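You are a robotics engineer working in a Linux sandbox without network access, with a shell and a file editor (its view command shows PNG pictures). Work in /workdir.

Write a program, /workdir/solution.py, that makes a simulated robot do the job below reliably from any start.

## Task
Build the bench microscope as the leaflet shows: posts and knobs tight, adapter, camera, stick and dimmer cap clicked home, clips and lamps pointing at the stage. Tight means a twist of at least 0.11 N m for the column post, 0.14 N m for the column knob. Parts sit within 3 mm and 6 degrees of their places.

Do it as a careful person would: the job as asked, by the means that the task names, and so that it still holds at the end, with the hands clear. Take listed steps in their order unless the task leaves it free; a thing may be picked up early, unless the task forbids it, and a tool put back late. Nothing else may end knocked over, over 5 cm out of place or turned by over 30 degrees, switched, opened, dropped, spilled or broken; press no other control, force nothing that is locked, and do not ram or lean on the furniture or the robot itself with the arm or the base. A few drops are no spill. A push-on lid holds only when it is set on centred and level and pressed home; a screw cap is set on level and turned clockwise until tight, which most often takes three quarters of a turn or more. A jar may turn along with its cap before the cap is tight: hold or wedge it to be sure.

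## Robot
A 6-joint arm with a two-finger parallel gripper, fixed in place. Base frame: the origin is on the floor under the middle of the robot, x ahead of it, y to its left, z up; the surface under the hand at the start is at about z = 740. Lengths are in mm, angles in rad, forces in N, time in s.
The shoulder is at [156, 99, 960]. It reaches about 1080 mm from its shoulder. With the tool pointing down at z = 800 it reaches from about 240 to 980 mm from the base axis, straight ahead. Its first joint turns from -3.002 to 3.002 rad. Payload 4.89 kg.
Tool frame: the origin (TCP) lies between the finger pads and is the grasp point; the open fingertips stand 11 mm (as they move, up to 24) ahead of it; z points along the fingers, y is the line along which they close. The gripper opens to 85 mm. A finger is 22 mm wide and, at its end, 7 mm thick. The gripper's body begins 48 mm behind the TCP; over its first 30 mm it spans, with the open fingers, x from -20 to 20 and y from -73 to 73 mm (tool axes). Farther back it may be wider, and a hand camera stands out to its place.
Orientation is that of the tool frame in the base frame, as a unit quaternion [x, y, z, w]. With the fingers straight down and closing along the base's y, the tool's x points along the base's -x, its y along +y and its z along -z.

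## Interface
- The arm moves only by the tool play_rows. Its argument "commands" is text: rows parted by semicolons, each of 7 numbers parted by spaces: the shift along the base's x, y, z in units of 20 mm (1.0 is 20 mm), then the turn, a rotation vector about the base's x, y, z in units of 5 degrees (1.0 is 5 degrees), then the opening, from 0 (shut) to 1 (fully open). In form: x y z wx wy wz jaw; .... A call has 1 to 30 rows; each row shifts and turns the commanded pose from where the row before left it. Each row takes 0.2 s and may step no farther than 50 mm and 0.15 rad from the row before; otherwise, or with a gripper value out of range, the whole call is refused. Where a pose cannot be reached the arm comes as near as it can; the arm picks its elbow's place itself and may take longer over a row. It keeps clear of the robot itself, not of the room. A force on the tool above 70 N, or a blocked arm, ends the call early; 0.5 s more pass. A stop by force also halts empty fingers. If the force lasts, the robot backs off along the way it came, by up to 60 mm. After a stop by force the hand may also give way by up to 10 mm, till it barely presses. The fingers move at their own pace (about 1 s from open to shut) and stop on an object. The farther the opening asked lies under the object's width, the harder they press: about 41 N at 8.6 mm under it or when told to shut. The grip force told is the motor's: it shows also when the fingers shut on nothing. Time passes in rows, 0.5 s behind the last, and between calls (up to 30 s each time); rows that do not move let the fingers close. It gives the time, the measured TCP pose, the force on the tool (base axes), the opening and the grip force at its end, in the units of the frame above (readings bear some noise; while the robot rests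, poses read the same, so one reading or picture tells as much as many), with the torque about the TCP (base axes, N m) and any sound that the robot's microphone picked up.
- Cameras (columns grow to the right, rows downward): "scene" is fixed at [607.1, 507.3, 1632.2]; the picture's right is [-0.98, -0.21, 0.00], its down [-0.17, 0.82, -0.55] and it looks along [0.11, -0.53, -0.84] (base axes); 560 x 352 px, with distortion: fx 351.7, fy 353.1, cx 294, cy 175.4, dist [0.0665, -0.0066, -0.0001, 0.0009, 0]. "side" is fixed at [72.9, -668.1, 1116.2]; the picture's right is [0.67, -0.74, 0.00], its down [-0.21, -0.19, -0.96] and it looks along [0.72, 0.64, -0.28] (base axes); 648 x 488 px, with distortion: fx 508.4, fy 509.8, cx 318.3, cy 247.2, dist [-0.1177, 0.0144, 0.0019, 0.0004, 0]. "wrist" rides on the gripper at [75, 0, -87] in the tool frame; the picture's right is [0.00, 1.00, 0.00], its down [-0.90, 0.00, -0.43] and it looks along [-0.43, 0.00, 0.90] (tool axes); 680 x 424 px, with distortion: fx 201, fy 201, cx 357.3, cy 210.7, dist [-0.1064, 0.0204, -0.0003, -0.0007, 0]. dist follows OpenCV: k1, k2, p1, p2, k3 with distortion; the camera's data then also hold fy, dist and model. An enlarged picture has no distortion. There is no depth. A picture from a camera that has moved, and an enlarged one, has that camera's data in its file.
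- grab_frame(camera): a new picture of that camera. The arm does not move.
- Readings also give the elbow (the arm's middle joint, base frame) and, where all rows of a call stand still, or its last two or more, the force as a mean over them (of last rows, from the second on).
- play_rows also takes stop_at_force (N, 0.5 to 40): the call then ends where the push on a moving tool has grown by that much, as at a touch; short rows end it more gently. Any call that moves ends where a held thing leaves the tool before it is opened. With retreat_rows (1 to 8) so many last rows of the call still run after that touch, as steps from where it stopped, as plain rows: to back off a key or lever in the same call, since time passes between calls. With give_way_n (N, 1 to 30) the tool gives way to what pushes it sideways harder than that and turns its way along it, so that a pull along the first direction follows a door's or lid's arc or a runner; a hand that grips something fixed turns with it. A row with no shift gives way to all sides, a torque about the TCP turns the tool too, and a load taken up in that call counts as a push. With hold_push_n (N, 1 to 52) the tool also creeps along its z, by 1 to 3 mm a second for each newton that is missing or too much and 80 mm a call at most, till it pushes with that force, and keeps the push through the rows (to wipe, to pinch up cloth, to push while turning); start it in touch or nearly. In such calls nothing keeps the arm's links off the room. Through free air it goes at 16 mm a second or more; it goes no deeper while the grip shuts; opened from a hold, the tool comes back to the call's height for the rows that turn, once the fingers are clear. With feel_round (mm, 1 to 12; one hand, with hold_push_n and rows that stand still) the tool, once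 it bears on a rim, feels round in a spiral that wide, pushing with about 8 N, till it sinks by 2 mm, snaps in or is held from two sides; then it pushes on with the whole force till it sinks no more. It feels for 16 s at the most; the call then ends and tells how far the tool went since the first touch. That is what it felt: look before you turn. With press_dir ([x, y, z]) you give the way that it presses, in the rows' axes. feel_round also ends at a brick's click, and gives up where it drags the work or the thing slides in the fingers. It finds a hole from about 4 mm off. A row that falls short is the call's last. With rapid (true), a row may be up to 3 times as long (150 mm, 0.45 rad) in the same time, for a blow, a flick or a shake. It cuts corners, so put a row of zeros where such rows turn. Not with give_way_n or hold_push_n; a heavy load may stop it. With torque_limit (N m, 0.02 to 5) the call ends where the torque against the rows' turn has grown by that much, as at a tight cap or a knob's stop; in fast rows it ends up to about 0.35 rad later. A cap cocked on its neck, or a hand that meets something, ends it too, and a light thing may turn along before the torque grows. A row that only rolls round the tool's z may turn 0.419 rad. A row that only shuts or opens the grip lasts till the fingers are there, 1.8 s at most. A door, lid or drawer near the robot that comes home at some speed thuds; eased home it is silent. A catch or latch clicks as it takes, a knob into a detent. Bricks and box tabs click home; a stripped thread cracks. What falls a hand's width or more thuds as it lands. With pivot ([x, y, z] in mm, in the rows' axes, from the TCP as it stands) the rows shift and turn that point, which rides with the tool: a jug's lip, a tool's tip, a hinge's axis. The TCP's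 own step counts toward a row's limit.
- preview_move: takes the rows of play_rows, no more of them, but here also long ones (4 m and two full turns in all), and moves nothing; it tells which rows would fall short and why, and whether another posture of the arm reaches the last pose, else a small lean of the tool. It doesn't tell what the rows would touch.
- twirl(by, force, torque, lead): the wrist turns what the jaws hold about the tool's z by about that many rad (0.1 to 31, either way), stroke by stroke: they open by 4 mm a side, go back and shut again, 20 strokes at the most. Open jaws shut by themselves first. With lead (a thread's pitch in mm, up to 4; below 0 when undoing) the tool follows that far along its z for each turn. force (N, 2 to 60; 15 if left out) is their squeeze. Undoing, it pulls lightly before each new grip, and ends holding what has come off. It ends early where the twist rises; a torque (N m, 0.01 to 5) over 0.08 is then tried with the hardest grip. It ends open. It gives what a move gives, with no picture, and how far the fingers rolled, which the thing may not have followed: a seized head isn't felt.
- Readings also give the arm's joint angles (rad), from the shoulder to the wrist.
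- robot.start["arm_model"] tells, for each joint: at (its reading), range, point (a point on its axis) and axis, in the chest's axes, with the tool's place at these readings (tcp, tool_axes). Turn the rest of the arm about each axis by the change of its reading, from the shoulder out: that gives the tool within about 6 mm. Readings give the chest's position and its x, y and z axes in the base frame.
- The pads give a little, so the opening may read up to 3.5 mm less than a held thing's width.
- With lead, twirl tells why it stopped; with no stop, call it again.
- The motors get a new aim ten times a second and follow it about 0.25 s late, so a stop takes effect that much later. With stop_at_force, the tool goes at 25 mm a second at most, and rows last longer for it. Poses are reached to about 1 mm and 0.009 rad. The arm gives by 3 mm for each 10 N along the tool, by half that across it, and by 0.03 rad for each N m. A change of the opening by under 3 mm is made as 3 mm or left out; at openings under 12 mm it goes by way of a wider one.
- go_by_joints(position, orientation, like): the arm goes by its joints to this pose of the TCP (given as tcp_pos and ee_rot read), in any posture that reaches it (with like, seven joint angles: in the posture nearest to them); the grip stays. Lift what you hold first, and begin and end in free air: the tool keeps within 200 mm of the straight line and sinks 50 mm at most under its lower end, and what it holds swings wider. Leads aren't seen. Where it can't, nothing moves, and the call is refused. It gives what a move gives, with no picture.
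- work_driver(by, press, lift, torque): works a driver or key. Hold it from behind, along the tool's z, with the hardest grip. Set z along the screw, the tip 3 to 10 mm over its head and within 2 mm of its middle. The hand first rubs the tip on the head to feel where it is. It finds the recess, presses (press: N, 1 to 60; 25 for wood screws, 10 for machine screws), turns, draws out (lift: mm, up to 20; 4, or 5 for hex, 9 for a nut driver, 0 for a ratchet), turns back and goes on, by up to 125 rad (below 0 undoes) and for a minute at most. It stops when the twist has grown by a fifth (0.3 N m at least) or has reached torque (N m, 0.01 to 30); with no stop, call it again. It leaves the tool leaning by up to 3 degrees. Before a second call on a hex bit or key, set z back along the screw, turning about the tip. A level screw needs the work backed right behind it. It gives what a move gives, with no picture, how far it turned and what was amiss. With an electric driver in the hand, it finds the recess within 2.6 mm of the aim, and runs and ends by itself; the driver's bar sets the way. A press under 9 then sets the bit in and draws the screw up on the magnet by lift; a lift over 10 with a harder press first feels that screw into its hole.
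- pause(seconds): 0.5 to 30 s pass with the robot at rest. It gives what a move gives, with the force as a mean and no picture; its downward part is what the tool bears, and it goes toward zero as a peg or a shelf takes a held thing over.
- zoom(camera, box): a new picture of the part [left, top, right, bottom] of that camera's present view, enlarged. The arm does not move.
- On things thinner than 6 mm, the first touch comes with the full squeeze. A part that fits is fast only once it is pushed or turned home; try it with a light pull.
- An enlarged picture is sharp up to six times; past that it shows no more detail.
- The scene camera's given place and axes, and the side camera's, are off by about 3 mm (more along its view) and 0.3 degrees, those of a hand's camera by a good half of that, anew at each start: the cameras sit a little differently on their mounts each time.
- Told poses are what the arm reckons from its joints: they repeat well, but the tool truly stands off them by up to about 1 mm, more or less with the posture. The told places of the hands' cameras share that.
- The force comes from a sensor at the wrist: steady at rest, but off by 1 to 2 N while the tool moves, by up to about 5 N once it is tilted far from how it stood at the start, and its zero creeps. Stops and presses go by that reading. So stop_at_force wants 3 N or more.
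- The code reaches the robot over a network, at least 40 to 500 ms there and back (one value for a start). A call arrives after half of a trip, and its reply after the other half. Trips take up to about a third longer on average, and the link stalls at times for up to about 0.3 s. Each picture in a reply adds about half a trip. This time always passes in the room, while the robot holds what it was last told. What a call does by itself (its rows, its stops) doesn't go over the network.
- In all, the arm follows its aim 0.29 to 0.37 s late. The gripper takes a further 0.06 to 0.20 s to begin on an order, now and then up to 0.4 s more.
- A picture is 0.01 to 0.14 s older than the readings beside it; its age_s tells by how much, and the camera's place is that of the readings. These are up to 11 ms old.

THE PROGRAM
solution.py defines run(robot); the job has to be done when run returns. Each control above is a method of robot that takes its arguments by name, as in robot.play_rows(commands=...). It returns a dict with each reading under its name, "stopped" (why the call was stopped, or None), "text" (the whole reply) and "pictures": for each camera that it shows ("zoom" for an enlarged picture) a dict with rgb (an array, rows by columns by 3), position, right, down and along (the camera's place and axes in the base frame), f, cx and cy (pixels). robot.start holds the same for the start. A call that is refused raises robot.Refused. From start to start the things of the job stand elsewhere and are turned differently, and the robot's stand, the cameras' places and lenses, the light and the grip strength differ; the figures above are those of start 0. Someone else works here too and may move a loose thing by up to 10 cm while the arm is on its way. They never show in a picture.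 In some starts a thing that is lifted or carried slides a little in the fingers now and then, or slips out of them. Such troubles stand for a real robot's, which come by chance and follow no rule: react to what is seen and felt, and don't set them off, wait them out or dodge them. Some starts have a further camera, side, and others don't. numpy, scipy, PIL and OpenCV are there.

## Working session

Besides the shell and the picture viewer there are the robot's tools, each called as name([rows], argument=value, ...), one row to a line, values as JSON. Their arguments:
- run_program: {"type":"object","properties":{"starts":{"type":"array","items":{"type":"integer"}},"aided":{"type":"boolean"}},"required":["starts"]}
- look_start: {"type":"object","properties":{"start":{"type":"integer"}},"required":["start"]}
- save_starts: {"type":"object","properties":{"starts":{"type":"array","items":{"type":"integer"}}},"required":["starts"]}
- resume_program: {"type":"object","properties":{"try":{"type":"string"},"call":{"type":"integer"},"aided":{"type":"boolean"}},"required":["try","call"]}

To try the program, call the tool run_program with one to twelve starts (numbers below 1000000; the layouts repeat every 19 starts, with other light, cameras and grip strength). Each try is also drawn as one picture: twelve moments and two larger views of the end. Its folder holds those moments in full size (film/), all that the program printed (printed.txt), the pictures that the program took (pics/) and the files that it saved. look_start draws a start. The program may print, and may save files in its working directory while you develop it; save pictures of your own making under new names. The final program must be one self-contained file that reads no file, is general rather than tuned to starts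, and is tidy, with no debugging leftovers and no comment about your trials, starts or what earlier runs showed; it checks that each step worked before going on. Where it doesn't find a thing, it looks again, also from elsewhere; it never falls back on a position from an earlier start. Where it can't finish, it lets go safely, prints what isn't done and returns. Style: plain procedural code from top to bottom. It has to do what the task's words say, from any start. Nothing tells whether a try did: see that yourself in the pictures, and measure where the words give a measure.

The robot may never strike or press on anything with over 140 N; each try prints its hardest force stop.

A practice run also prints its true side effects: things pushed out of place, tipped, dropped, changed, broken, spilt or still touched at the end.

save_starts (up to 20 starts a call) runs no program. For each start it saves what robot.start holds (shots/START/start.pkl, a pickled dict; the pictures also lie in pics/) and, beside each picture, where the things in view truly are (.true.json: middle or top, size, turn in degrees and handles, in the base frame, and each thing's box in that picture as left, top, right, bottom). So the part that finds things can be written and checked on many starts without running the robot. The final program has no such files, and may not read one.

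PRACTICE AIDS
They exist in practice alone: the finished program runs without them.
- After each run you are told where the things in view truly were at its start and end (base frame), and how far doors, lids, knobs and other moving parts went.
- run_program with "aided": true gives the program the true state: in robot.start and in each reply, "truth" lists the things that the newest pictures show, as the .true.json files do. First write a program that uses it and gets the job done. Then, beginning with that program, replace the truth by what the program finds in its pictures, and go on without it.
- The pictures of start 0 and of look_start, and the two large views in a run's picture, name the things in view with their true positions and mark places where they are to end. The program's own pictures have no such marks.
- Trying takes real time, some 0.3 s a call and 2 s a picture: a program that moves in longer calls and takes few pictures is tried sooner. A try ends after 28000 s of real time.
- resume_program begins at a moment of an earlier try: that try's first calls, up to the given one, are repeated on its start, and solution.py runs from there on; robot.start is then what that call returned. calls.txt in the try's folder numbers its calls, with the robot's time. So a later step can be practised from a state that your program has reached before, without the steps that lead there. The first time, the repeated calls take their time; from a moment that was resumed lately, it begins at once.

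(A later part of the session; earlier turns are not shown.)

```bash
cd /workdir/dev; cat 35_vision.py 36_search.py 40_arm.py
```

```text
# ---------------------------------------------------------------- matching parts to pictures

SIDES = directions(140)
EDGE_SAMPLES, SKIN_SAMPLES = 40, 16
LOOSE = vec(10, 10, 10, 20, 20, 20)


def camera_pose(picture):
    u, _, vt = np.linalg.svd(np.stack([picture['right'], picture['down'], picture['along']], 1))
    return pose(picture['position'], u @ vt)


def view_of(job, picture):
    told = camera_pose(picture)
    return Record(told=told, pose=told @ job.mount_error, f=picture['f'], centre=vec(picture['cx'], picture['cy']),
                  image=cv2.GaussianBlur(picture['rgb'], (0, 0), 0.8), size=vec(*picture['rgb'].shape[1::-1]),
                  hand=Record(kind=Record(solids=gripper(round(job.width))[:7]), pose=job.tool), edges=None)


def project(view, points):
    """Pixel coordinates, and pixels per mm, of points in the base frame."""
    seen = apply(inverse(view.pose), points)
    scale = view.f / np.maximum(seen[..., 2], 5)
    return seen[..., :2] * scale[..., None] + view.centre, scale


def in_picture(view, pixels, border=0):
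    return np.all((pixels > border) & (pixels < view.size - 2 - border), -1)


def frames(view, points, radius):
    """Whether balls of a radius round the points reach into the picture."""
    pixels, scale = project(view, points)
    return in_picture(view, pixels, -radius * scale[..., None])


def colour_table(mat):
    """How well each of 32 x 32 x 32 colours fits each stuff, given the colour of the mat."""
    cube = np.stack(np.meshgrid(*[np.arange(4, 256, 8, dtype=np.float32)] * 3, indexing='ij'), -1).reshape(-1, 3)
    table = np.zeros((len(STUFFS), len(cube)), np.float32)
    for row, (tints, dim, bright) in zip(table, COLOURS.values()):
        for tint in tints:
            for light in np.geomspace(dim, bright, 16):
                expected = np.minimum(mat * tint * light, 252)
                tolerance = 0.025 + 0.1 * math.log(max(tint) / min(tint)) + 3 / (expected.mean() + 25)
                ratio = np.log((cube + 25) / (expected + 25).astype(np.float32))
                level = ratio.mean(1)
                misfit = np.sum((ratio - level[:, None]) ** 2, 1) / tolerance ** 2 + (level / 0.12) ** 2
                np.maximum(row, np.exp(-0.5 * misfit), out=row)
    table[STUFFS.index('any')] = 0.5
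    return np.minimum(1.3 * table, 1)


def prepare(view, things):
    """Makes a view's half-size maps: colours, distances to edges of each direction, and what is covered."""
    if view.edges is None:
        soft = np.log(view.image.astype(np.float32) + 25) * 1000
        dx, dy = cv2.Sobel(soft, cv2.CV_32F, 1, 0), cv2.Sobel(soft, cv2.CV_32F, 0, 1)
        rows, cols = np.nonzero(cv2.Canny(dx.astype(np.int16), dy.astype(np.int16), 110, 180, L2gradient=True))
        dx, dy = dx[rows, cols], dy[rows, cols]
        along = np.arctan2(dx, -dy)[np.arange(len(rows)), np.argmax(dx * dx + dy * dy, 1)] * 8 / math.pi
        small = (view.image[::2, ::2] >> 3).astype(np.uint16)
        view.colours = small[..., 0] << 10 | small[..., 1] << 5 | small[..., 2]
        view.edges = np.empty((8, *view.colours.shape), np.uint8)
        for k in range(8):
            blank = np.ones(view.colours.shape, np.uint8)
            alike = np.abs(wrapped(along - k, 8)) < 1
            blank[rows[alike] // 2, cols[alike] // 2] = 0
            view.edges[k] = np.minimum(4 * cv2.distanceTransform(blank, cv2.DIST_L2, 3), 255)
        view.nearest = view.edges.min(0)
    view.covered = np.zeros(view.colours.shape, np.uint8)
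    for thing in [view.hand, *things]:
        for body in thing.kind.solids:
            pixels = project(view, apply(thing.pose, body.corners))[0].clip(-9000, 9000)
            cv2.fillConvexPoly(view.covered, cv2.convexHull(np.round(pixels / 2).astype(np.int32)), 1)
    view.covered[[0, -1]] = view.covered[:, [0, -1]] = 1


def cells(view, cols, rows):
    """Flat indices of pixels in the half-size maps; what lies outside lands on their covered rim."""
    height, width = view.colours.shape
    return (rows / 2).clip(0, height - 1).astype(np.int32) * width + (cols / 2).clip(0, width - 1).astype(np.int32)


def sight(kind, side, stride):
    """Edge points, points a step along those edges and skin points, as seen from one side; and the skin's stuffs."""
    if (side, stride) not in kind.sights:
        eye = kind.middle + 250 * SIDES[side]
        edges = spread(outline(kind, eye, EDGE_SAMPLES), EDGE_SAMPLES // stride)
        skin = spread(facing(kind, eye, SKIN_SAMPLES), SKIN_SAMPLES // stride)
        points = np.vstack([edges[:, :3], edges[:, :3] + edges[:, 3:6], skin[:, :3]])
        kind.sights[side, stride] = np.vstack([points.T, np.ones(len(points))]).astype(np.float32), skin[:, 6].astype(int)
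    return kind.sights[side, stride]


def rate(job, kind, poses, views, slack, stride=1):
    """How well the part fits the prepared views at each pose, from 0 to 1; slack is the misfit allowed."""
    total, weights, count = np.zeros(len(poses)), np.full(len(poses), 0.4), EDGE_SAMPLES // stride
    middles = apply(poses, kind.middle)
    for view in views:
        inside = np.flatnonzero(frames(view, middles, 0.5 * kind.radius))
        lens = np.array([[view.f, 0, view.centre[0]], [0, view.f, view.centre[1]], [0, 0, 1]]) @ inverse(view.pose)[:3]
        for index in np.array_split(inside, len(inside) // 2000 + 1) if len(inside) else []:
            towards = np.einsum('ki,kij->kj', view.pose[:3, 3] - middles[index], poses[index, :3, :3])
            sides, which = np.unique(np.argmax(towards @ SIDES.T, 1), return_inverse=True)
            points, stuffs = (np.array(column)[which] for column in zip(*[sight(kind, side, stride) for side in sides]))
            cols, rows, depth = np.swapaxes((lens @ poses[index]).astype(np.float32) @ points, 0, 1)
            cols, rows = cols / np.maximum(depth, 5), rows / np.maximum(depth, 5)
            way = np.arctan2(rows[:, count:2 * count] - rows[:, :count], cols[:, count:2 * count] - cols[:, :count])
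            edge, skin = cells(view, cols[:, :count], rows[:, :count]), cells(view, cols[:, 2 * count:], rows[:, 2 * count:])
            distance = view.edges.take(((way * (8 / math.pi) + 8.5).astype(np.int32) & 7) * view.colours.size + edge)
            misfit = distance / (2 * float(slack * view.f) / np.maximum(depth[:, :1], 5) + 2)
            free_edge, free_skin = view.covered.take(edge) == 0, view.covered.take(skin) == 0
            edge_fit = np.where(free_edge, np.exp(-0.5 * misfit ** 2), 0.3).mean(1)
            skin_fit = np.where(free_skin, job.colours[stuffs, view.colours.take(skin)], 0.6).mean(1)
            total[index] += free_edge.mean(1) * edge_fit * (0.25 + 0.75 * skin_fit)
            weights[index] += free_edge.mean(1)
    return total / weights


def climb(job, kind, poses, views, steps, freedom=np.ones(6), axes=np.eye(3)):
    """Improves each pose by random trials of shrinking size; returns the poses, best first, and their ratings."""
    for step in steps:
        moves = job.random.normal(size=(len(poses), 36, 6)) * freedom * step * job.random.uniform(0.3, 1, (36, 1))
        moves[:, 0] = 0
        turns = Rotation.from_rotvec(moves[..., 3:].reshape(-1, 3) @ axes.T * (1.5 / kind.radius)).as_matrix()
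        trials = nudged(poses[:, None], moves[..., :3] @ axes.T, turns.reshape(len(poses), 36, 3, 3), kind.middle)
        ratings = rate(job, kind, trials.reshape(-1, 4, 4), views, step).reshape(len(poses), 36)
        poses, ratings = trials[np.arange(len(poses)), ratings.argmax(1)], ratings.max(1)
    order = np.argsort(-ratings)
    return poses[order], ratings[order]


def nudged(poses, shift, rotation, about):
    """The poses shifted, and turned about a point of the part."""
    turned = rotation @ poses[..., :3, :3]
    return pose(apply(poses, about) + shift - turned @ about, turned)


def nearest_edges(view, pixels, normals, reach):
    """Offsets, along the normals, to the best edges within reach (pixels), and how clear those are."""
    step = max(0.5, reach / 10)
    offsets = np.arange(-math.ceil(reach / step) - 2, math.ceil(reach / step) + 3) * step
    lines = pixels[:, None] + offsets[:, None] * normals[:, None]
    profile = sum(cv2.remap(view.image, (lines + side * normals[:, None, ::-1] * (1, -1)).astype(np.float32), None,
                            cv2.INTER_LINEAR).astype(np.float32) for side in (-1.5, 0, 1.5)) / 3
    slope = np.linalg.norm(profile[:, 2:] - profile[:, :-2], axis=2) / (profile.mean((1, 2))[:, None] + 30)
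    before, here, after = slope[:, :-2], slope[:, 1:-1], slope[:, 2:]
    clear = np.where((here >= before) & (here > after), here ** 2 / (here ** 2 + (0.1 * step) ** 2), 0)
    best = np.arange(len(pixels)), np.argmax(clear * np.exp(-(offsets[2:-2] / reach) ** 2), 1)
    between = 0.5 * (before - after)[best] / np.minimum((before - 2 * here + after)[best], -1e-9)
    return offsets[2:-2][best[1]] + step * between.clip(-1, 1), clear[best]


def in_sight(view, points, others):
    """Which points show in the view, with neither the hand nor other things before them."""
    shows = in_picture(view, project(view, points)[0], 4)
    for other in [view.hand, *others]:
        back = inverse(other.pose)
        shows[shows] = ~hidden(other.kind.solids, apply(back, points[shows]), apply(back, view.pose[:3, 3]),
                               0.8 if other is view.hand else -0.4)
    return shows


def refine(job, kind, start, views, others, reaches=(3, 2, 1.2, 0.8, 0.6), doubt=LOOSE, axes=np.eye(3), calibrate=False):
    """Fits the part's edges to those in the views, by least squares.

    doubt tells how far (mm, degrees) the pose may differ from the start along the axes. Each view may
    shift a little, as the arm's readings do. With calibrate the camera's seat on the hand is fitted too.
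    """
    views = [view for view in views if frames(view, apply(start, kind.middle), 0.7 * kind.radius)]
    place, state = start, np.zeros(12 + 3 * len(views))
    prior = np.diag(np.r_[doubt[:3], np.radians(doubt[3:]), vec(4, 4, 6, 0.01, 0.01, 0.01) * (1 if calibrate else 1e-4),
                          np.full(3 * len(views), 0.35)] ** -2)
    prior[:3, :3], prior[3:6, 3:6] = axes @ prior[:3, :3] @ axes.T, axes @ prior[3:6, 3:6] @ axes.T
    others = [other for other in others if may_hide(other, kind, start, views)]
    for number, reach in enumerate(reaches):
        if number % 2 == 0:
            samples = [outline(kind, apply(inverse(place), view.pose[:3, 3]), 130) for view in views]
            shown = [in_sight(view, apply(place, rows[:, :3]), others) for view, rows in zip(views, samples)]
        rows = []
        for k, view in enumerate(views):
            if shown[k].sum() > 5:
                slopes, misses, clear, sigma = edge_equations(view, kind, place, samples[k][shown[k]], reach,
                                                              state[6:12], state[12 + 3 * k:15 + 3 * k])
                block_row = np.zeros((len(misses), len(state)))
                block_row[:, :12], block_row[:, 12 + 3 * k:15 + 3 * k] = slopes, -slopes[:, :3]
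                rows.append((block_row, misses, clear, sigma))
        if not rows:
            return Record(kind=kind, pose=start, edges=0.0, colour=0.0, quality=0.0, shown=0.0)
        slopes, misses, clear, sigma = (np.concatenate(column) for column in zip(*rows))
        change = np.zeros(len(state))
        for _ in range(4):
            weight = 0.15 * clear / sigma ** 2 / (1 + ((misses - slopes @ change) / (0.3 * reach + sigma)) ** 2) ** 2
            change = np.linalg.solve(slopes.T @ (slopes * weight[:, None]) + prior, slopes.T @ (weight * misses) - prior @ state)
        state += change
        place = nudged(place, change[:3], Rotation.from_rotvec(change[3:6]).as_matrix(), kind.middle)
    if calibrate:
        job.mount_error = job.mount_error @ pose(state[6:9], Rotation.from_rotvec(state[9:12]).as_matrix())
    edges = np.mean(clear * np.exp(-0.5 * ((misses - slopes @ change) / (1.3 * sigma)) ** 2))
    colour = colour_fit(job, kind, place, views, others)
    return Record(kind=kind, pose=place, edges=edges, colour=colour, quality=edges * (0.25 + 0.75 * colour),
                  shown=sum(s.mean() for s in shown if len(s)))


def edge_equations(view, kind, place, samples, reach, mount_change, shift):
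    """For edge samples: how their images move with part and camera, and how far off the edges are (mm)."""
    camera = shifted(view.pose @ pose(mount_change[:3], Rotation.from_rotvec(mount_change[3:]).as_matrix()), shift)
    points = apply(place, samples[:, :3])
    seen = apply(inverse(camera), points)
    way = samples[:, 3:6] @ place[:3, :3].T @ camera[:3, :3]
    flat, scale = seen[:, :2] / seen[:, 2:], view.f / seen[:, 2]
    normals = unit(way[:, :2] - flat * way[:, 2:])[:, ::-1] * (1, -1)
    offsets, clear = nearest_edges(view, flat * view.f + view.centre, normals, max(2, reach * scale.mean()))
    across = np.column_stack([normals, -np.sum(normals * flat, 1)])
    outward = across @ camera[:3, :3].T
    slopes = np.hstack([outward, np.cross(points - apply(place, kind.middle), outward), -across, -np.cross(seen, across)])
    return slopes, offsets / scale, clear, 0.15 + 0.4 / scale


def may_hide(other, kind, place, views):
    """Whether another thing lies near enough to a line of sight on the part to hide some of it."""
    target, between = apply(place, kind.middle), apply(other.pose, other.kind.middle)
    ways = unit(np.reshape([view.pose[:3, 3] for view in views], (-1, 3)) - target)
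    nearest = target + np.maximum(ways @ (between - target), 0)[:, None] * ways
    return np.any(np.linalg.norm(nearest - between, axis=1) < kind.radius + other.kind.radius)


def colour_fit(job, kind, place, views, others):
    fits = [np.zeros(1)]
    for view in views:
        skin = facing(kind, apply(inverse(place), view.pose[:3, 3]), 40)
        skin = skin[in_sight(view, apply(place, skin[:, :3]), others) & (skin[:, 6] != STUFFS.index('any'))]
        cols, rows = np.round(project(view, apply(place, skin[:, :3]))[0]).astype(int).T
        fits.append(job.colours[skin[:, 6].astype(int), (view.image[rows, cols] >> 3) @ np.array([1024, 32, 1])])
    return np.concatenate(fits).mean()


# ---------------------------------------------------------------- searching for parts

def ground(job, points):
    """The height of table, mat or base plate under each point."""
    height = np.full(points.shape[:-1], float(job.table))
    for slab in job.slabs:
        local = (points[..., :2] - slab.pose[:2, 3]) @ slab.pose[:2, :2]
        height[np.all(np.abs(local) < slab.kind.corners[:, :2].max(0), -1)] = slab.pose[2, 3]
    return height


def middle_of(thing):
    return apply(thing.pose, thing.kind.middle)


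def grid(middle, half_x, half_y, spacing):
    xs, ys = np.meshgrid(np.arange(-half_x, half_x + 0.1, spacing), np.arange(-half_y, half_y + 0.1, spacing), indexing='ij')
    return np.stack([xs.ravel(), ys.ravel(), np.zeros(xs.size)], 1) + middle


def resting(kind, down, step=15):
    """The rotations of a part that lies with the given direction down."""
    period = kind.period if abs(down[2]) > 0.999 else 360
    return turn(Z, np.arange(0, max(period, 1), step)) @ rotation_onto(down, -Z)


def promise(job, key, points, views):
    """How well the prepared views agree that a solid is at each point: its colour there, and an edge nearby."""
    total, count = np.zeros(len(points)), np.full(len(points), 0.5)
    left, reach = np.arange(len(points)), np.median(np.ptp(key.corners, axis=0)) / 2 + 2
    for view in views:
        pixels, scale = project(view, points[left])
        index = cells(view, *pixels.T)
        free = view.covered.ravel()[index] == 0
        edged = view.nearest.ravel()[index] < 2 * reach * scale
        total[left] += free * edged * job.colours[STUFFS.index(key.stuff), view.colours.ravel()[index]]
        count[left] += free
        left = left[count[left] - 2 * total[left] < 2.5]
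    return total / count


def distinct(kind, poses, apart, limit):
    """The first poses that differ from one another by some mm."""
    marks = kind.middle + kind.radius * np.array([Z, -Z, X] if kind.period == 360 else [Z, -Z])
    marks, kept = apply(poses, marks), []
    left = np.arange(len(poses))
    while len(left) and len(kept) < limit:
        kept.append(left[0])
        left = left[np.linalg.norm(marks[left] - marks[left[0]], axis=2).max(1) > apart]
    return poses[kept]


def first_guesses(job, kind, patch, views):
    """Poses at which a part would rest within a patch (middle, half sizes) and roughly match the views."""
    spacing = np.clip(kind.radius / 12, 2.5, 6)
    keys, guesses = grid(*patch, spacing), []
    levels = ground(job, keys)
    for down, perch in [(-Z, perch) for perch in kind.perches] + [(down, 0) for down in kind.rests[1:]]:
        rotations = resting(kind, down)
        keys[:, 2] = levels + perch + np.max((kind.corners - kind.key.middle) @ down)
        fit = promise(job, kind.key, keys, views)
        seeds = np.argsort(-fit)[:min(np.sum(fit > 0.45), 20000 // len(rotations))]
        poses = pose(keys[seeds, None] - rotations @ kind.key.middle, rotations).reshape(-1, 4, 4)
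        for stride, kept in ((4, 2000), (1, 600)):
            poses = poses[np.argsort(-rate(job, kind, poses, views, 1.2 * spacing, stride))[:kept]]
        guesses.extend(distinct(kind, poses, 0.4 * kind.radius, 8))
    return guesses


def look_alikes(kind, place):
    """The poses that are easily mistaken for this one."""
    turns = [turn(X, 180)] + [turn(Z, 90), turn(Y, 180)] * (kind.period > 0) + [turn(Z, 180)] * (kind.period == 360)
    return np.array([place @ pose(about - rotation @ about, rotation)
                     for rotation in turns for about in (kind.key.middle, kind.middle)])


def search(job, kind, patch, views, others, hints=()):
    """The best fit of a kind of part within a patch of the bench, or None."""
    for view in views:
        prepare(view, [other for other in others if other not in job.slabs or kind.key.stuff in ('cream', 'metal', 'grey')])
    fits = [refine(job, kind, hint, views, others) for hint in hints]
    guesses = [] if any(belief(job, fit, others) > 0.55 for fit in fits) else first_guesses(job, kind, patch, views)
    if guesses:
        poses, ratings = climb(job, kind, np.array(guesses), views, (3, 2.5))
        poses, ratings = climb(job, kind, poses[:16], views, (2, 1.5, 1))
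        fits += [refine(job, kind, place, views, others) for place in distinct(kind, poses[ratings > 0.7 * ratings[0]], 4, 6)]
    best = max(fits, key=lambda fit: belief(job, fit, others), default=None)
    if best is None or belief(job, best, others) == 0:
        return None
    poses, ratings = climb(job, kind, look_alikes(kind, best.pose), views, (1.5, 1))
    close = ratings > 0.75 * rate(job, kind, best.pose[None], views, 1)
    fits = [best] + [refine(job, kind, place, views, others) for place in poses[close][:4]]
    best = max(fits, key=lambda fit: belief(job, fit, others))
    best.belief = belief(job, best, others)
    return best


def belief(job, fit, others):
    """A fit's quality, lessened if little of it was seen, if it does not rest on anything or if it has misled before."""
    if job.step and fit.kind is job.step.kind and engaged(job, job.step, fit.pose):
        return fit.quality * min(fit.shown / 0.5, 1)
    corners = apply(fit.pose, fit.kind.corners)
    height = np.min(corners[:, 2] - ground(job, corners))
    if fit.shown < 0.7 or height < -9 or any(overlap(fit, other) for other in others):
        return 0
    footing = max(math.exp(-0.5 * ((height - perch) / 2.5) ** 2) for perch in fit.kind.perches)
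    misled = sum(old.kind is fit.kind and np.linalg.norm(middle_of(old) - middle_of(fit)) < 10 for old in job.mirages)
    return fit.quality * (0.65 + 0.35 * footing) * fit.shown / (fit.shown + 0.25) * 0.7 ** misled


def overlap(a, b):
    if np.linalg.norm(middle_of(a) - middle_of(b)) > a.kind.radius + b.kind.radius:
        return False
    depth = depth_outside(b.kind.solids, apply(inverse(b.pose) @ a.pose, a.kind.skin[::5, :3]))
    return np.mean(depth < 0.5) > 0.3


# ---------------------------------------------------------------- the arm

def read_arm(start):
    """Link lengths and joint ranges of the six-joint arm."""
    model = start['arm_model']
    points = np.array(model['point'])[[0, 1, 3, 4, 5, 6]] + start['chest position']
    tcp = np.array(model['tcp']) + start['chest position']
    across, along = np.array(model['axis'][1]), np.array(model['axis'][6])
    flat = np.eye(3) - np.outer(across, across)
    forward = -np.array(model['axis'][5])
    return Record(origin=vec(*points[0, :2], points[1, 2]), side=(points[4] - points[0]) @ across,
                  upper=np.linalg.norm(flat @ (points[2] - points[1])),
                  fore=np.linalg.norm(flat @ (points[3] - points[2])),
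                  wrist=(points[5] - points[4]) @ forward, hand=(tcp - points[4]) @ along,
                  ranges=np.array(model['range'])[[0, 1, 3, 4, 5, 6]])


def joints_for(arm, tools):
    """Joint angles for tool poses, elbow up, and whether they are comfortably within reach."""
    centre = tools[..., :3, 3] - arm.hand * tools[..., :3, 2] - arm.origin
    span = np.maximum(np.linalg.norm(centre[..., :2], axis=-1), arm.side + 1)
    pan = np.arctan2(centre[..., 1], centre[..., 0]) - np.arcsin(arm.side / span)
    rest = turn(Z, -np.degrees(pan)) @ tools[..., :3, :3] @ DOWN
    pitch = np.arctan2(rest[..., 0, 2], rest[..., 2, 2])
    swing = np.arcsin(np.clip(rest[..., 1, 2], -1, 1))
    roll = -np.arctan2(rest[..., 1, 0], rest[..., 1, 1])
    out = np.sqrt(span ** 2 - arm.side ** 2) - arm.wrist * np.cos(pitch)
    up = centre[..., 2] + arm.wrist * np.sin(pitch)
    elbow = np.arccos(np.clip((out ** 2 + up ** 2 - arm.upper ** 2 - arm.fore ** 2) / (2 * arm.upper * arm.fore), -1, 1))
    lift = np.arctan2(out, up) - np.arctan2(arm.fore * np.sin(elbow), arm.upper + arm.fore * np.cos(elbow))
    joints = np.stack([pan, lift, elbow, lift + elbow - pitch, swing + math.pi / 2, roll], -1)
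    in_range = np.all((joints > arm.ranges[:, 0] + 0.1) & (joints < arm.ranges[:, 1] - 0.1), -1)
    return joints, in_range & (elbow > 0.3) & (out > 190) & (np.abs(swing) < 1.15) & (np.abs(pitch) < 1.3)


def arm_points(arm, joints):
    """Elbow, both wrist joints, the wrist's centre and the tool's pose."""
    pan, lift, elbow, bend, swing, roll = np.degrees(np.moveaxis(joints, -1, 0))
    plane = turn(Z, pan)
    wrist = plane @ turn(Y, lift + elbow - bend)
    rotation = wrist @ turn(X, 90 - swing) @ DOWN @ turn(Z, roll)
    a = arm.origin + arm.upper * (plane @ turn(Y, lift))[..., 2]
    b = a + arm.fore * (plane @ turn(Y, lift + elbow))[..., 2]
    c = b + arm.side * plane[..., 1]
    d = c + arm.wrist * wrist[..., 0]
    return a, b, c, d, pose(d + arm.hand * rotation[..., 2], rotation)
```

```bash
cd /workdir/dev; cat 45_room.py 50_move.py 55_look.py
```

```text
# ---------------------------------------------------------------- the room that the hand needs

# The hand always comes and goes straight down and up, so maps of heights (1 mm cells) tell where it fits.
MAP_HALF = vec(420, 620)
MARGINS, MARGIN_COSTS = (1, 3, 7, 14), vec(1.5, 0.6, 0.25)
LINK_SKIN = 62 * directions(120)[60:]


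def map_cells(job, points):
    cell = (points[..., :2] - job.map_middle + MAP_HALF).clip(0, 2 * MAP_HALF - 1).astype(int)
    return cell[..., 0] * int(2 * MAP_HALF[1]) + cell[..., 1]


def map_points(job, spacing):
    """The middles of the map's cells, if these were some mm wide."""
    points = grid(vec(*job.map_middle, 0), *(MAP_HALF - spacing / 2), spacing)
    return points.reshape(*(2 * MAP_HALF / spacing).astype(int), 3)


def heap(job, heights, points):
    np.maximum.at(heights.reshape(-1), map_cells(job, points), points[:, 2])


def room(job, but=None):
    """For each cell of the map, the height of what is within each margin of it; one thing may be left out."""
    things = [thing for thing in job.things if thing is not but]
    key = [thing.pose.tobytes() for thing in things]
    if job.room is None or job.room.key != key or job.room.floor is not job.floor:
        heights, layers = job.floor.copy(), []
        heap(job, heights, np.vstack([np.zeros((0, 3))] + [apply(thing.pose, thing.kind.points) for thing in things]))
        for margin in range(1, MARGINS[-1] + 1):
            heights = cv2.dilate(heights, cv2.getStructuringElement(cv2.MORPH_RECT if margin % 2 else cv2.MORPH_CROSS, (3, 3)))
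            if margin in MARGINS:
                layers.append(heights.ravel())
        job.room = Record(key=key, floor=job.floor, layers=np.stack(layers, 1))
    return job.room.layers


def clutter_heights(job, views):
    """Heights of all that is not a known part: ground, and what no view shows to be empty above it."""
    for view in views:
        prepare(view, job.things)
        view.covered = cv2.dilate(view.covered, np.ones((3, 3), np.uint8))
    bare = job.colours[[STUFFS.index('mat'), STUFFS.index('table')]].max(0) > 0.2
    columns = map_points(job, 4)
    rise = np.zeros(columns.shape[:2], np.float32)
    columns[..., 2] = ground(job, columns)
    growing = np.flatnonzero(np.ones(rise.shape))
    for level in range(4, 200, 4):
        points = columns.reshape(-1, 3)[growing] + level * Z
        empty, filled, framed = np.zeros((3, len(points)))
        for view in views:
            pixels = project(view, points)[0]
            index = cells(view, *pixels.T)
            free, plain = view.covered.take(index) == 0, bare[view.colours.take(index)]
            empty += free & plain
            filled += free & ~plain
            framed += in_picture(view, pixels)
        rise.ravel()[growing[((filled >= 2) | (framed < 2)) & (empty <= 0.2 * filled)]] = level + 2
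        growing = growing[rise.ravel()[growing] > level - 10]
    # No view tells the height of what is broad. Cloth and paper rise gently, and the floor does not rise at all.
    broad = cv2.morphologyEx((rise > 0).astype(np.uint8), cv2.MORPH_OPEN, cv2.getStructuringElement(cv2.MORPH_ELLIPSE, (19, 19)))
    slope = 25 + 3 * cv2.distanceTransform((rise > 0).astype(np.uint8), cv2.DIST_L2, 3)
    rise = np.where(cv2.dilate(broad, np.ones((5, 5))) > 0, np.minimum(rise, slope), rise)
    rise[(broad > 0) & (columns[..., 0] < apply(job.slabs[0].pose, job.slabs[0].kind.corners)[:, 0].min())] = 0
    return (ground(job, map_points(job, 1)) + np.kron(rise, np.ones((4, 4)))).astype(np.float32)


@functools.lru_cache(64)
def hand_points(width, sparse=False):
    """Points all over the hand at an opening; the farther from the fingertips, the more room they claim."""
    random, points = np.random.default_rng(0), []
    for body in gripper(width):
        spacing, extra = (2, 0) if body.middle[2] > -22 else (4, 2) if body.middle[2] > -80 else (9, 6)
        rows = [body.corners] + [edge_samples(body, spacing * (4 if sparse else 1), random)[:, :3]]
        rows += [] if sparse else [skin_samples(body, 2 * spacing, random)[:, :3]]
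        points.append(np.vstack(rows) + extra * unit(np.vstack(rows) - body.middle))
    return np.vstack(points)


def link_points(job, tools):
    """Points on the undersides of the forearm and the wrist joints."""
    elbow, *wrist = arm_points(job.arm, joints_for(job.arm, tools)[0])[:4]
    middles = np.stack([*wrist, 0.75 * wrist[0] + 0.25 * elbow, (wrist[1] + wrist[2]) / 2], -2)
    return (middles[..., None, :] + LINK_SKIN).reshape(*tools.shape[:-2], -1, 3)


def headroom(job, layers, points):
    """How far sets of points are above the map, at each margin."""
    return np.min(points[..., 2:] - layers[map_cells(job, points)], -2)


def crowding(job, layers, points):
    """What it costs that sets of points come near to things; infinite if they would touch."""
    gaps = headroom(job, layers, points)
    cost = 2 / np.maximum(gaps[..., 0], 0.8) + (gaps[..., 1:] < 0.8) @ MARGIN_COSTS
    return np.where(gaps[..., 0] > 0.8, cost, np.inf)


def free_spots(job, layers, count):
    """The places on the mat that are farthest from everything and easy to reach."""
    points = map_points(job, 4)
    points[..., 2] = job.slabs[0].pose[2, 3]
    level = np.abs(layers[map_cells(job, points), 1] - points[..., 2]) < 1
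    merit = np.minimum(4 * cv2.distanceTransform(level.astype(np.uint8), cv2.DIST_L2, 3), 70)
    merit -= np.abs(np.linalg.norm(points[..., :2], axis=-1) - 660) / 15
    merit[~level] = -np.inf
    spots = []
    for _ in range(count):
        spots.append(points.reshape(-1, 3)[merit.argmax()])
        merit[np.linalg.norm(points - spots[-1], axis=-1) < 50] = -np.inf
    return spots


# ---------------------------------------------------------------- moving

TALLEST = 125


class Mishap(Exception):
    """A step did not go as planned."""


def note(job, reply):
    job.tool = pose(reply['tcp_pos'], Rotation.from_quat(reply['ee_rot']).as_matrix())
    job.width, job.force = reply['gripper_width'], np.array(reply['ft_force'], float)
    job.clicked = job.clicked or 'snap' in str(reply.get('heard'))
    return reply['stopped']


def play(job, path, **options):
    """Runs through poses, one to a row; returns why it stopped, or None."""
    for first in range(0, len(path), 30):
        poses = np.array([job.aim, *path[first:first + 30]])
        turns = Rotation.from_matrix(poses[1:, :3, :3] @ np.swapaxes(poses[:-1, :3, :3], 1, 2)).as_rotvec()
        rows = np.column_stack([np.diff(poses[:, :3, 3], axis=0) / 20, np.degrees(turns) / 5, np.full(len(turns), job.jaw / 85)])
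        stopped = note(job, job.robot.play_rows(commands='; '.join(' '.join(f'{v:.4f}' for v in row) for row in rows), **options))
        astray = np.linalg.norm(job.tool[:3, 3] - poses[-1, :3, 3]) > 8 and 'hold_push_n' not in options
        job.aim = job.tool if stopped or astray or 'hold_push_n' in options else poses[-1]
        if job.held and job.width < 1.5:
            raise Mishap(f'the {job.held.kind.name} slipped out of the fingers')
        if stopped or astray:
            return stopped or 'the arm fell short'
    return None


def line(start, end, step, turn_step=0.14):
    """Poses from start to end in even steps."""
    shift, spin = end[:3, 3] - start[:3, 3], Rotation.from_matrix(end[:3, :3] @ start[:3, :3].T).as_rotvec()
    count = max(1, math.ceil(max(np.linalg.norm(shift) / step, np.linalg.norm(spin) / turn_step)))
    share = np.arange(1, count + 1)[:, None] / count
    return pose(start[:3, 3] + share * shift, Rotation.from_rotvec(share * spin).as_matrix() @ start[:3, :3])


def route(job, start, end):
    """Poses along an easy swing of the joints, with a gentle start and stop."""
    first, last = joints_for(job.arm, np.array([start, end]))[0]
    for count in range(2, 120):
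        pace = np.minimum(np.minimum(np.arange(1, count + 1), np.arange(count, 0, -1)), 3)
        share = np.r_[0, np.cumsum(pace)][:, None] / pace.sum()
        path = arm_points(job.arm, first + share * (last - first))[-1]
        path[:, :3, 3] += (1 - share) * (start[:3, 3] - path[0, :3, 3]) + share * (end[:3, 3] - path[-1, :3, 3])
        path[:, 2, 3] = start[2, 3] + share[:, 0] * (end[2, 3] - start[2, 3])
        turns = Rotation.from_matrix(path[1:, :3, :3] @ np.swapaxes(path[:-1, :3, :3], 1, 2)).magnitude()
        if turns.max() < 0.145 and np.linalg.norm(np.diff(path[:, :3, 3], axis=0), axis=1).max() < 48:
            break
    return path


def lift_needed(job, tools, jaw, tallest=TALLEST):
    """How much higher the tool would have to be to pass over everything, and over the tallest part wherever it is."""
    points = [apply(tools, hand_points(round(job.width), True)), link_points(job, tools)]
    points.append(apply(tools @ job.held.grip, job.held.kind.points[::4]) - 3 * Z if job.held else apply(tools, hand_points(jaw, True)))
    points = np.concatenate(points, -2)
    return np.maximum(15 - headroom(job, room(job), points)[..., -1], job.table + tallest - points[..., 2].min(-1))


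def raised(job, tool, level):
    """The pose lifted to a level, and drawn in as far as the arm's reach asks."""
    tool = shifted(tool, max(level - tool[2, 3], 0) * Z)
    tools = shifted(tool, -np.outer(np.arange(0, 120, 5), unit(tool[:3, 3] * (1, 1, 0))))
    return tools[np.argmax(joints_for(job.arm, tools)[1])]


def travel(job, target, jaw=85):
    """Goes to a pose: up as far as needed, across and down. An empty hand opens to jaw on the way."""
    path = route(job, job.aim, target)
    path = np.vstack([path[:1]] + [line(a, b, 14, 0.08) for a, b in zip(path, path[1:])])
    lift = lift_needed(job, path, jaw)
    level = np.max((path[:, 2, 3] + lift)[lift > 3], initial=0)
    start, end = raised(job, job.aim, level), raised(job, target, level)
    if start[2, 3] > job.aim[2, 3] + 1:
        go(job, line(job.aim, start, 25))
    job.jaw = job.jaw if job.held else jaw
    down = [end] + [*line(end, target, 25)] * int(end[2, 3] > target[2, 3] + 1)
    go(job, [*route(job, job.aim, end)[1:], *down, target])


def go(job, path):
    stopped = play(job, path)
    if stopped:
        raise Mishap(stopped)


def hover(job, tool, jaw=85):
    """Goes to high over a pose."""
    travel(job, raised(job, tool, tool[2, 3] + max(lift_needed(job, tool, jaw), 30)), jaw)


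def steer(job, tool, *heights):
    """Comes down over a pose by stages, each taking out the error that the last has left; tells whether the way was free."""
    for height in heights:
        job.aim = job.tool
        if play(job, line(job.aim, shifted(tool, min(height, job.aim[2, 3] - tool[2, 3]) * Z), 4.5, 0.03), stop_at_force=4.5):
            return False
    return True


def come_down(job, tool, height):
    """Comes down from hovering, well in line before anything is near; tells whether the way was free."""
    clear = max(lift_needed(job, tool, round(job.jaw), 0), height + 8)
    if np.linalg.norm(job.tool[:2, 3] - tool[:2, 3]) > 6:
        go(job, line(job.aim, shifted(tool, max(clear, lift_needed(job, tool, round(job.jaw))) * Z), 10, 0.06))
    return steer(job, tool, clear, clear - 8, *[height] * int(clear > height + 9))


def lower(job, tool, *stages):
    """Goes straight down until it touches; each stage is a height over the pose and the mm per row till there."""
    for height, pace in stages:
        drop = job.aim[2, 3] - tool[2, 3] - height
        if drop > 0.3 and play(job, line(job.aim, shifted(job.aim, -drop * Z), pace), stop_at_force=4.5):
            break
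    return job.tool[2, 3] - tool[2, 3]


def set_jaw(job, opening):
    job.jaw = opening
    play(job, [job.aim])


def rise(job):
    """Goes straight up until the hand is clear of everything."""
    go(job, line(job.aim, raised(job, job.aim, job.aim[2, 3] + max(lift_needed(job, job.aim, round(job.jaw)), 5)), 20))


# ---------------------------------------------------------------- looking

VIEW_WAYS = np.vstack([turn(Z, np.arange(0, 360, 45)) @ turn(Y, 32) @ Z, turn(Y, -5) @ Z])


def picture(job, target, times):
    """An enlarged view, from the wrist camera, of what is around a point."""
    lens, size = job.lens, vec(*job.lens['rgb'].shape[1::-1])
    matrix = np.array([[lens['f'], 0, lens['cx']], [0, lens['fy'], lens['cy']], [0, 0, 1]])
    seen = apply(inverse(job.tool @ job.mount), target[None])
    pixel = cv2.projectPoints(seen, np.zeros(3), np.zeros(3), matrix, np.array(lens['dist'], float))[0].ravel()
    half = size / 2 / times
    pixel = pixel.clip(half, size - half)
    box = [int(v) for v in (*(pixel - half), *(pixel + half))]
    return view_of(job, job.robot.zoom(camera='wrist', box=box)['pictures']['zoom'])


def picture_of(job, target, radius):
    distance = np.linalg.norm(apply(job.tool, job.mount[:3, 3]) - target)
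    return picture(job, target, np.clip(distance / (radius + 12), 1.5, 5.5))


def view_pose(job, target, way, distance, yaw=0):
    """A free pose, within reach, from which the camera sees the target from about the given way; or None."""
    for back in range(0, 300, 30):
        eyes = target + np.outer(distance + np.arange(0, 200, 20), way) - back * unit(target * (1, 1, 0))
        rays = (target - eyes) @ turn(Z, yaw)
        ahead = np.degrees(np.arctan2(rays[:, 0], -rays[:, 2]))
        for pitch in (ahead - ahead.clip(2, 12), ahead + 6):
            rotations = turn(Z, yaw) @ turn(Y, -pitch) @ DOWN
            tools = pose(eyes - rotations @ job.mount[:3, 3], rotations)
            tools = tools[joints_for(job.arm, tools)[1]]
            tools = tools[lift_needed(job, tools, 85) < 0] if len(tools) else tools
            if len(tools):
                return tools[0]
    return None


def close_views(job, thing, count):
    """Pictures of a thing from nearby, from different sides on which little is in the way."""
    target, marks = middle_of(thing), apply(thing.pose, spread(thing.kind.skin[:, :3], 40))
    near = [other for other in job.things if other is not thing and np.linalg.norm(middle_of(other) - target) < 200]
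    tools = [view_pose(job, target, way, 165 + thing.kind.radius) for way in VIEW_WAYS]
    tools = np.array([tool for tool in tools if tool is not None]).reshape(-1, 4, 4)
    eyes, merit, views = apply(tools, job.mount[:3, 3]), np.ones(len(tools)), []
    for k, eye in enumerate(eyes):
        covered = [hidden(other.kind.solids, apply(inverse(other.pose), marks), apply(inverse(other.pose), eye)) for other in near]
        merit[k] = (1.2 - np.mean(np.any(covered, 0))) * 300 / (100 + np.linalg.norm(eye - target))
    for _ in range(min(count, len(tools))):
        k = np.argmax(merit - np.linalg.norm(tools[:, :3, 3] - job.tool[:3, 3], axis=1) / 2000 + job.random.uniform(0, 0.05, len(merit)))
        travel(job, tools[k])
        views.append(picture_of(job, target, 1.15 * thing.kind.radius))
        merit = merit * np.minimum(angle_between(eyes - target, eyes[k] - target) / 42, 1)
    return views


def guess_mat_colour(view):
    """The colour that is common in a picture, along with the table's colour as it goes with it."""
    pixels = np.log(view.image[::6, ::6].reshape(-1, 3) + 1.0)
    trials = spread(pixels[pixels.min(1) > 4], 300)
    counts = []
    for wanted in (trials, np.minimum(trials + np.log(1.38 * vec(*COLOURS['table'][0][0])), math.log(256))):
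        miss = pixels - wanted[:, None]
        counts.append(np.sum((np.ptp(miss, axis=2) < 0.07) & (np.abs(miss.mean(2)) < 0.15), 1))
    return np.exp(trials[np.argmax(np.minimum(*counts))])


def find_base(job):
    """Looks over the bench from high up, from one place after another, for the base plate."""
    for x, y in ((680, -40), (680, 220), (680, -300), (520, -40), (820, -40)):
        target = vec(x, y, job.table)
        tool = view_pose(job, target, turn(Y, -10) @ Z, 460)
        if tool is None:
            continue
        travel(job, tool)
        view = picture(job, target, 1.4)
        job.colours = colour_table(guess_mat_colour(view))
        base = search(job, job.kinds['base'], (target, 200, 260), [view], [])
        if base and base.belief > 0.25:
            return base
    raise Mishap('the base plate is nowhere to be seen')


def calibrate(job, base, views):
    """Fits the base plate and the camera's seat on the hand together."""
    fit = refine(job, base.kind, base.pose, views, [], (8, 6, 4, 3, 2, 1.2, 0.8, 0.6), calibrate=True)
    for view in views:
        view.pose = view.told @ job.mount_error
    base.pose = pose(fit.pose[:3, 3], turn(Z, heading(fit.pose[:3, 0])))
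    job.table = base.pose[2, 3] - BASE_OVER_TABLE
    return fit.edges


def sweep(job):
    """Pictures of the whole bench, row by row."""
    views, offset = [], job.random.uniform(-30, 30, 3) * bool(job.views)
    for row, x in enumerate((-170, -80, 10, 100, 190)):
        for y in np.arange(-380 + 45 * (row % 2), 440, 180)[::(-1) ** row]:
            target = apply(job.base.pose, vec(x, y, -BASE_OVER_MAT) + offset)
            tool = view_pose(job, target, turn(Y, -8) @ Z, 315)
            if tool is not None:
                travel(job, tool)
                views.append(picture(job, target, 2.2))
    return views


def learn_bench(job):
    """Finds the base plate and the mat, and learns the camera's seat and the colours."""
    job.base = find_base(job)
    views = []
    for yaw, lean in ((-100, 15), (0, 38), (0, -12), (100, 15)):
        tool = view_pose(job, job.base.pose[:3, 3], turn(Z, yaw) @ turn(Y, -lean) @ Z, 250, yaw)
        if tool is not None:
            travel(job, tool)
            views.append(picture(job, job.base.pose[:3, 3], 2))
    calibrate(job, job.base, views)
    job.views = sweep(job)
    if calibrate(job, job.base, views + job.views) < 0.4:
        raise Mishap('the base plate is not seen clearly')
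    job.map_middle, job.things = job.base.pose[:2, 3], [job.base]
    around = apply(job.base.pose, grid(-BASE_OVER_MAT * Z, 130, 300, 8))
    pixels = [view.image[tuple(project(view, around[in_sight(view, around, job.things)])[0].astype(int).T[::-1])] for view in job.views]
    job.colours = colour_table(np.median(np.vstack(pixels), 0))
    mat, flat = job.kinds['mat'], vec(20, 20, 0.01, 0.01, 0.01, 3)
    starts = job.base.pose @ pose(grid(-BASE_OVER_MAT * Z, 30, 30, 30))
    fits = [refine(job, mat, start, job.views, job.things, (20, 12, 8, 4, 2, 1), flat) for start in starts]
    job.slabs = [max(fits, key=lambda fit: fit.edges), job.base]


def take_stock(job, first=None):
    """Finds all that lies loose in the sweep's pictures, beginning with one kind, and maps the rest."""
    before, job.things = job.things, [job.base] + [step.part for step in job.steps if step.done]
    patch = (job.base.pose[:3, 3] + 30 * X, 240, 460)
    for kind in sorted(list(job.kinds.values())[2:], key=lambda kind: kind is not first):
        for _ in range(kind.count - len(things_of(job, kind.name))):
            hints = [thing.pose for thing in before if thing.kind is kind]
            fit = search(job, kind, patch, job.views, job.things, hints)
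            if fit is None or fit.belief < (0.2 if kind.grips else 0.35):
                break
            job.things.append(fit)
            if kind.name == 'stage plate' and abs(middle_of(fit)[2] - job.slabs[0].pose[2, 3] - 12) < 3:
                under = pose(middle_of(fit) - 12 * Z, turn(Z, heading(fit.pose[:3, 0])))
                job.things.append(Record(kind=job.kinds['stand'], pose=under, belief=0))
    job.floor = clutter_heights(job, job.views)


def survey(job, first):
    job.views, job.stale = sweep(job), False
    take_stock(job, first)


def things_of(job, name):
    return [thing for thing in job.things if thing.kind.name == name]


def others_than(job, thing):
    return [other for other in job.things if other is not thing]


def inspect(job, step, thing):
    """Looks closely at a part and corrects its pose; tells whether it is there."""
    inside = engaged(job, step, thing.pose)
    for count in (2 if inside else 3, 3):
        patch = (apply(thing.pose, thing.kind.key.middle), 25, 25)
        fit = search(job, thing.kind, patch, close_views(job, thing, count), others_than(job, thing), [thing.pose])
        if fit is None or fit.belief < 0.22:
            return False
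        moved, thing.pose, thing.belief = np.linalg.norm(middle_of(fit) - middle_of(thing)), fit.pose, fit.belief
        if moved < 12 and fit.belief > 0.38:
            break
    return fit.belief > 0.3


def locate(job, step, wanted):
    """A part for the step, freshly seen; the wanted one if that is still there."""
    for _ in range(4):
        if job.stale:
            survey(job, step.kind)
        used = [other.part for other in job.steps if other.done]
        loose = [thing for thing in job.things if thing.kind is step.kind and thing not in used]
        if loose:
            thing = max(loose, key=lambda thing: (engaged(job, step, thing.pose), thing is wanted, thing.belief))
            if inspect(job, step, thing):
                return thing
            job.mirages.append(thing)
        job.stale = True
    return None
```

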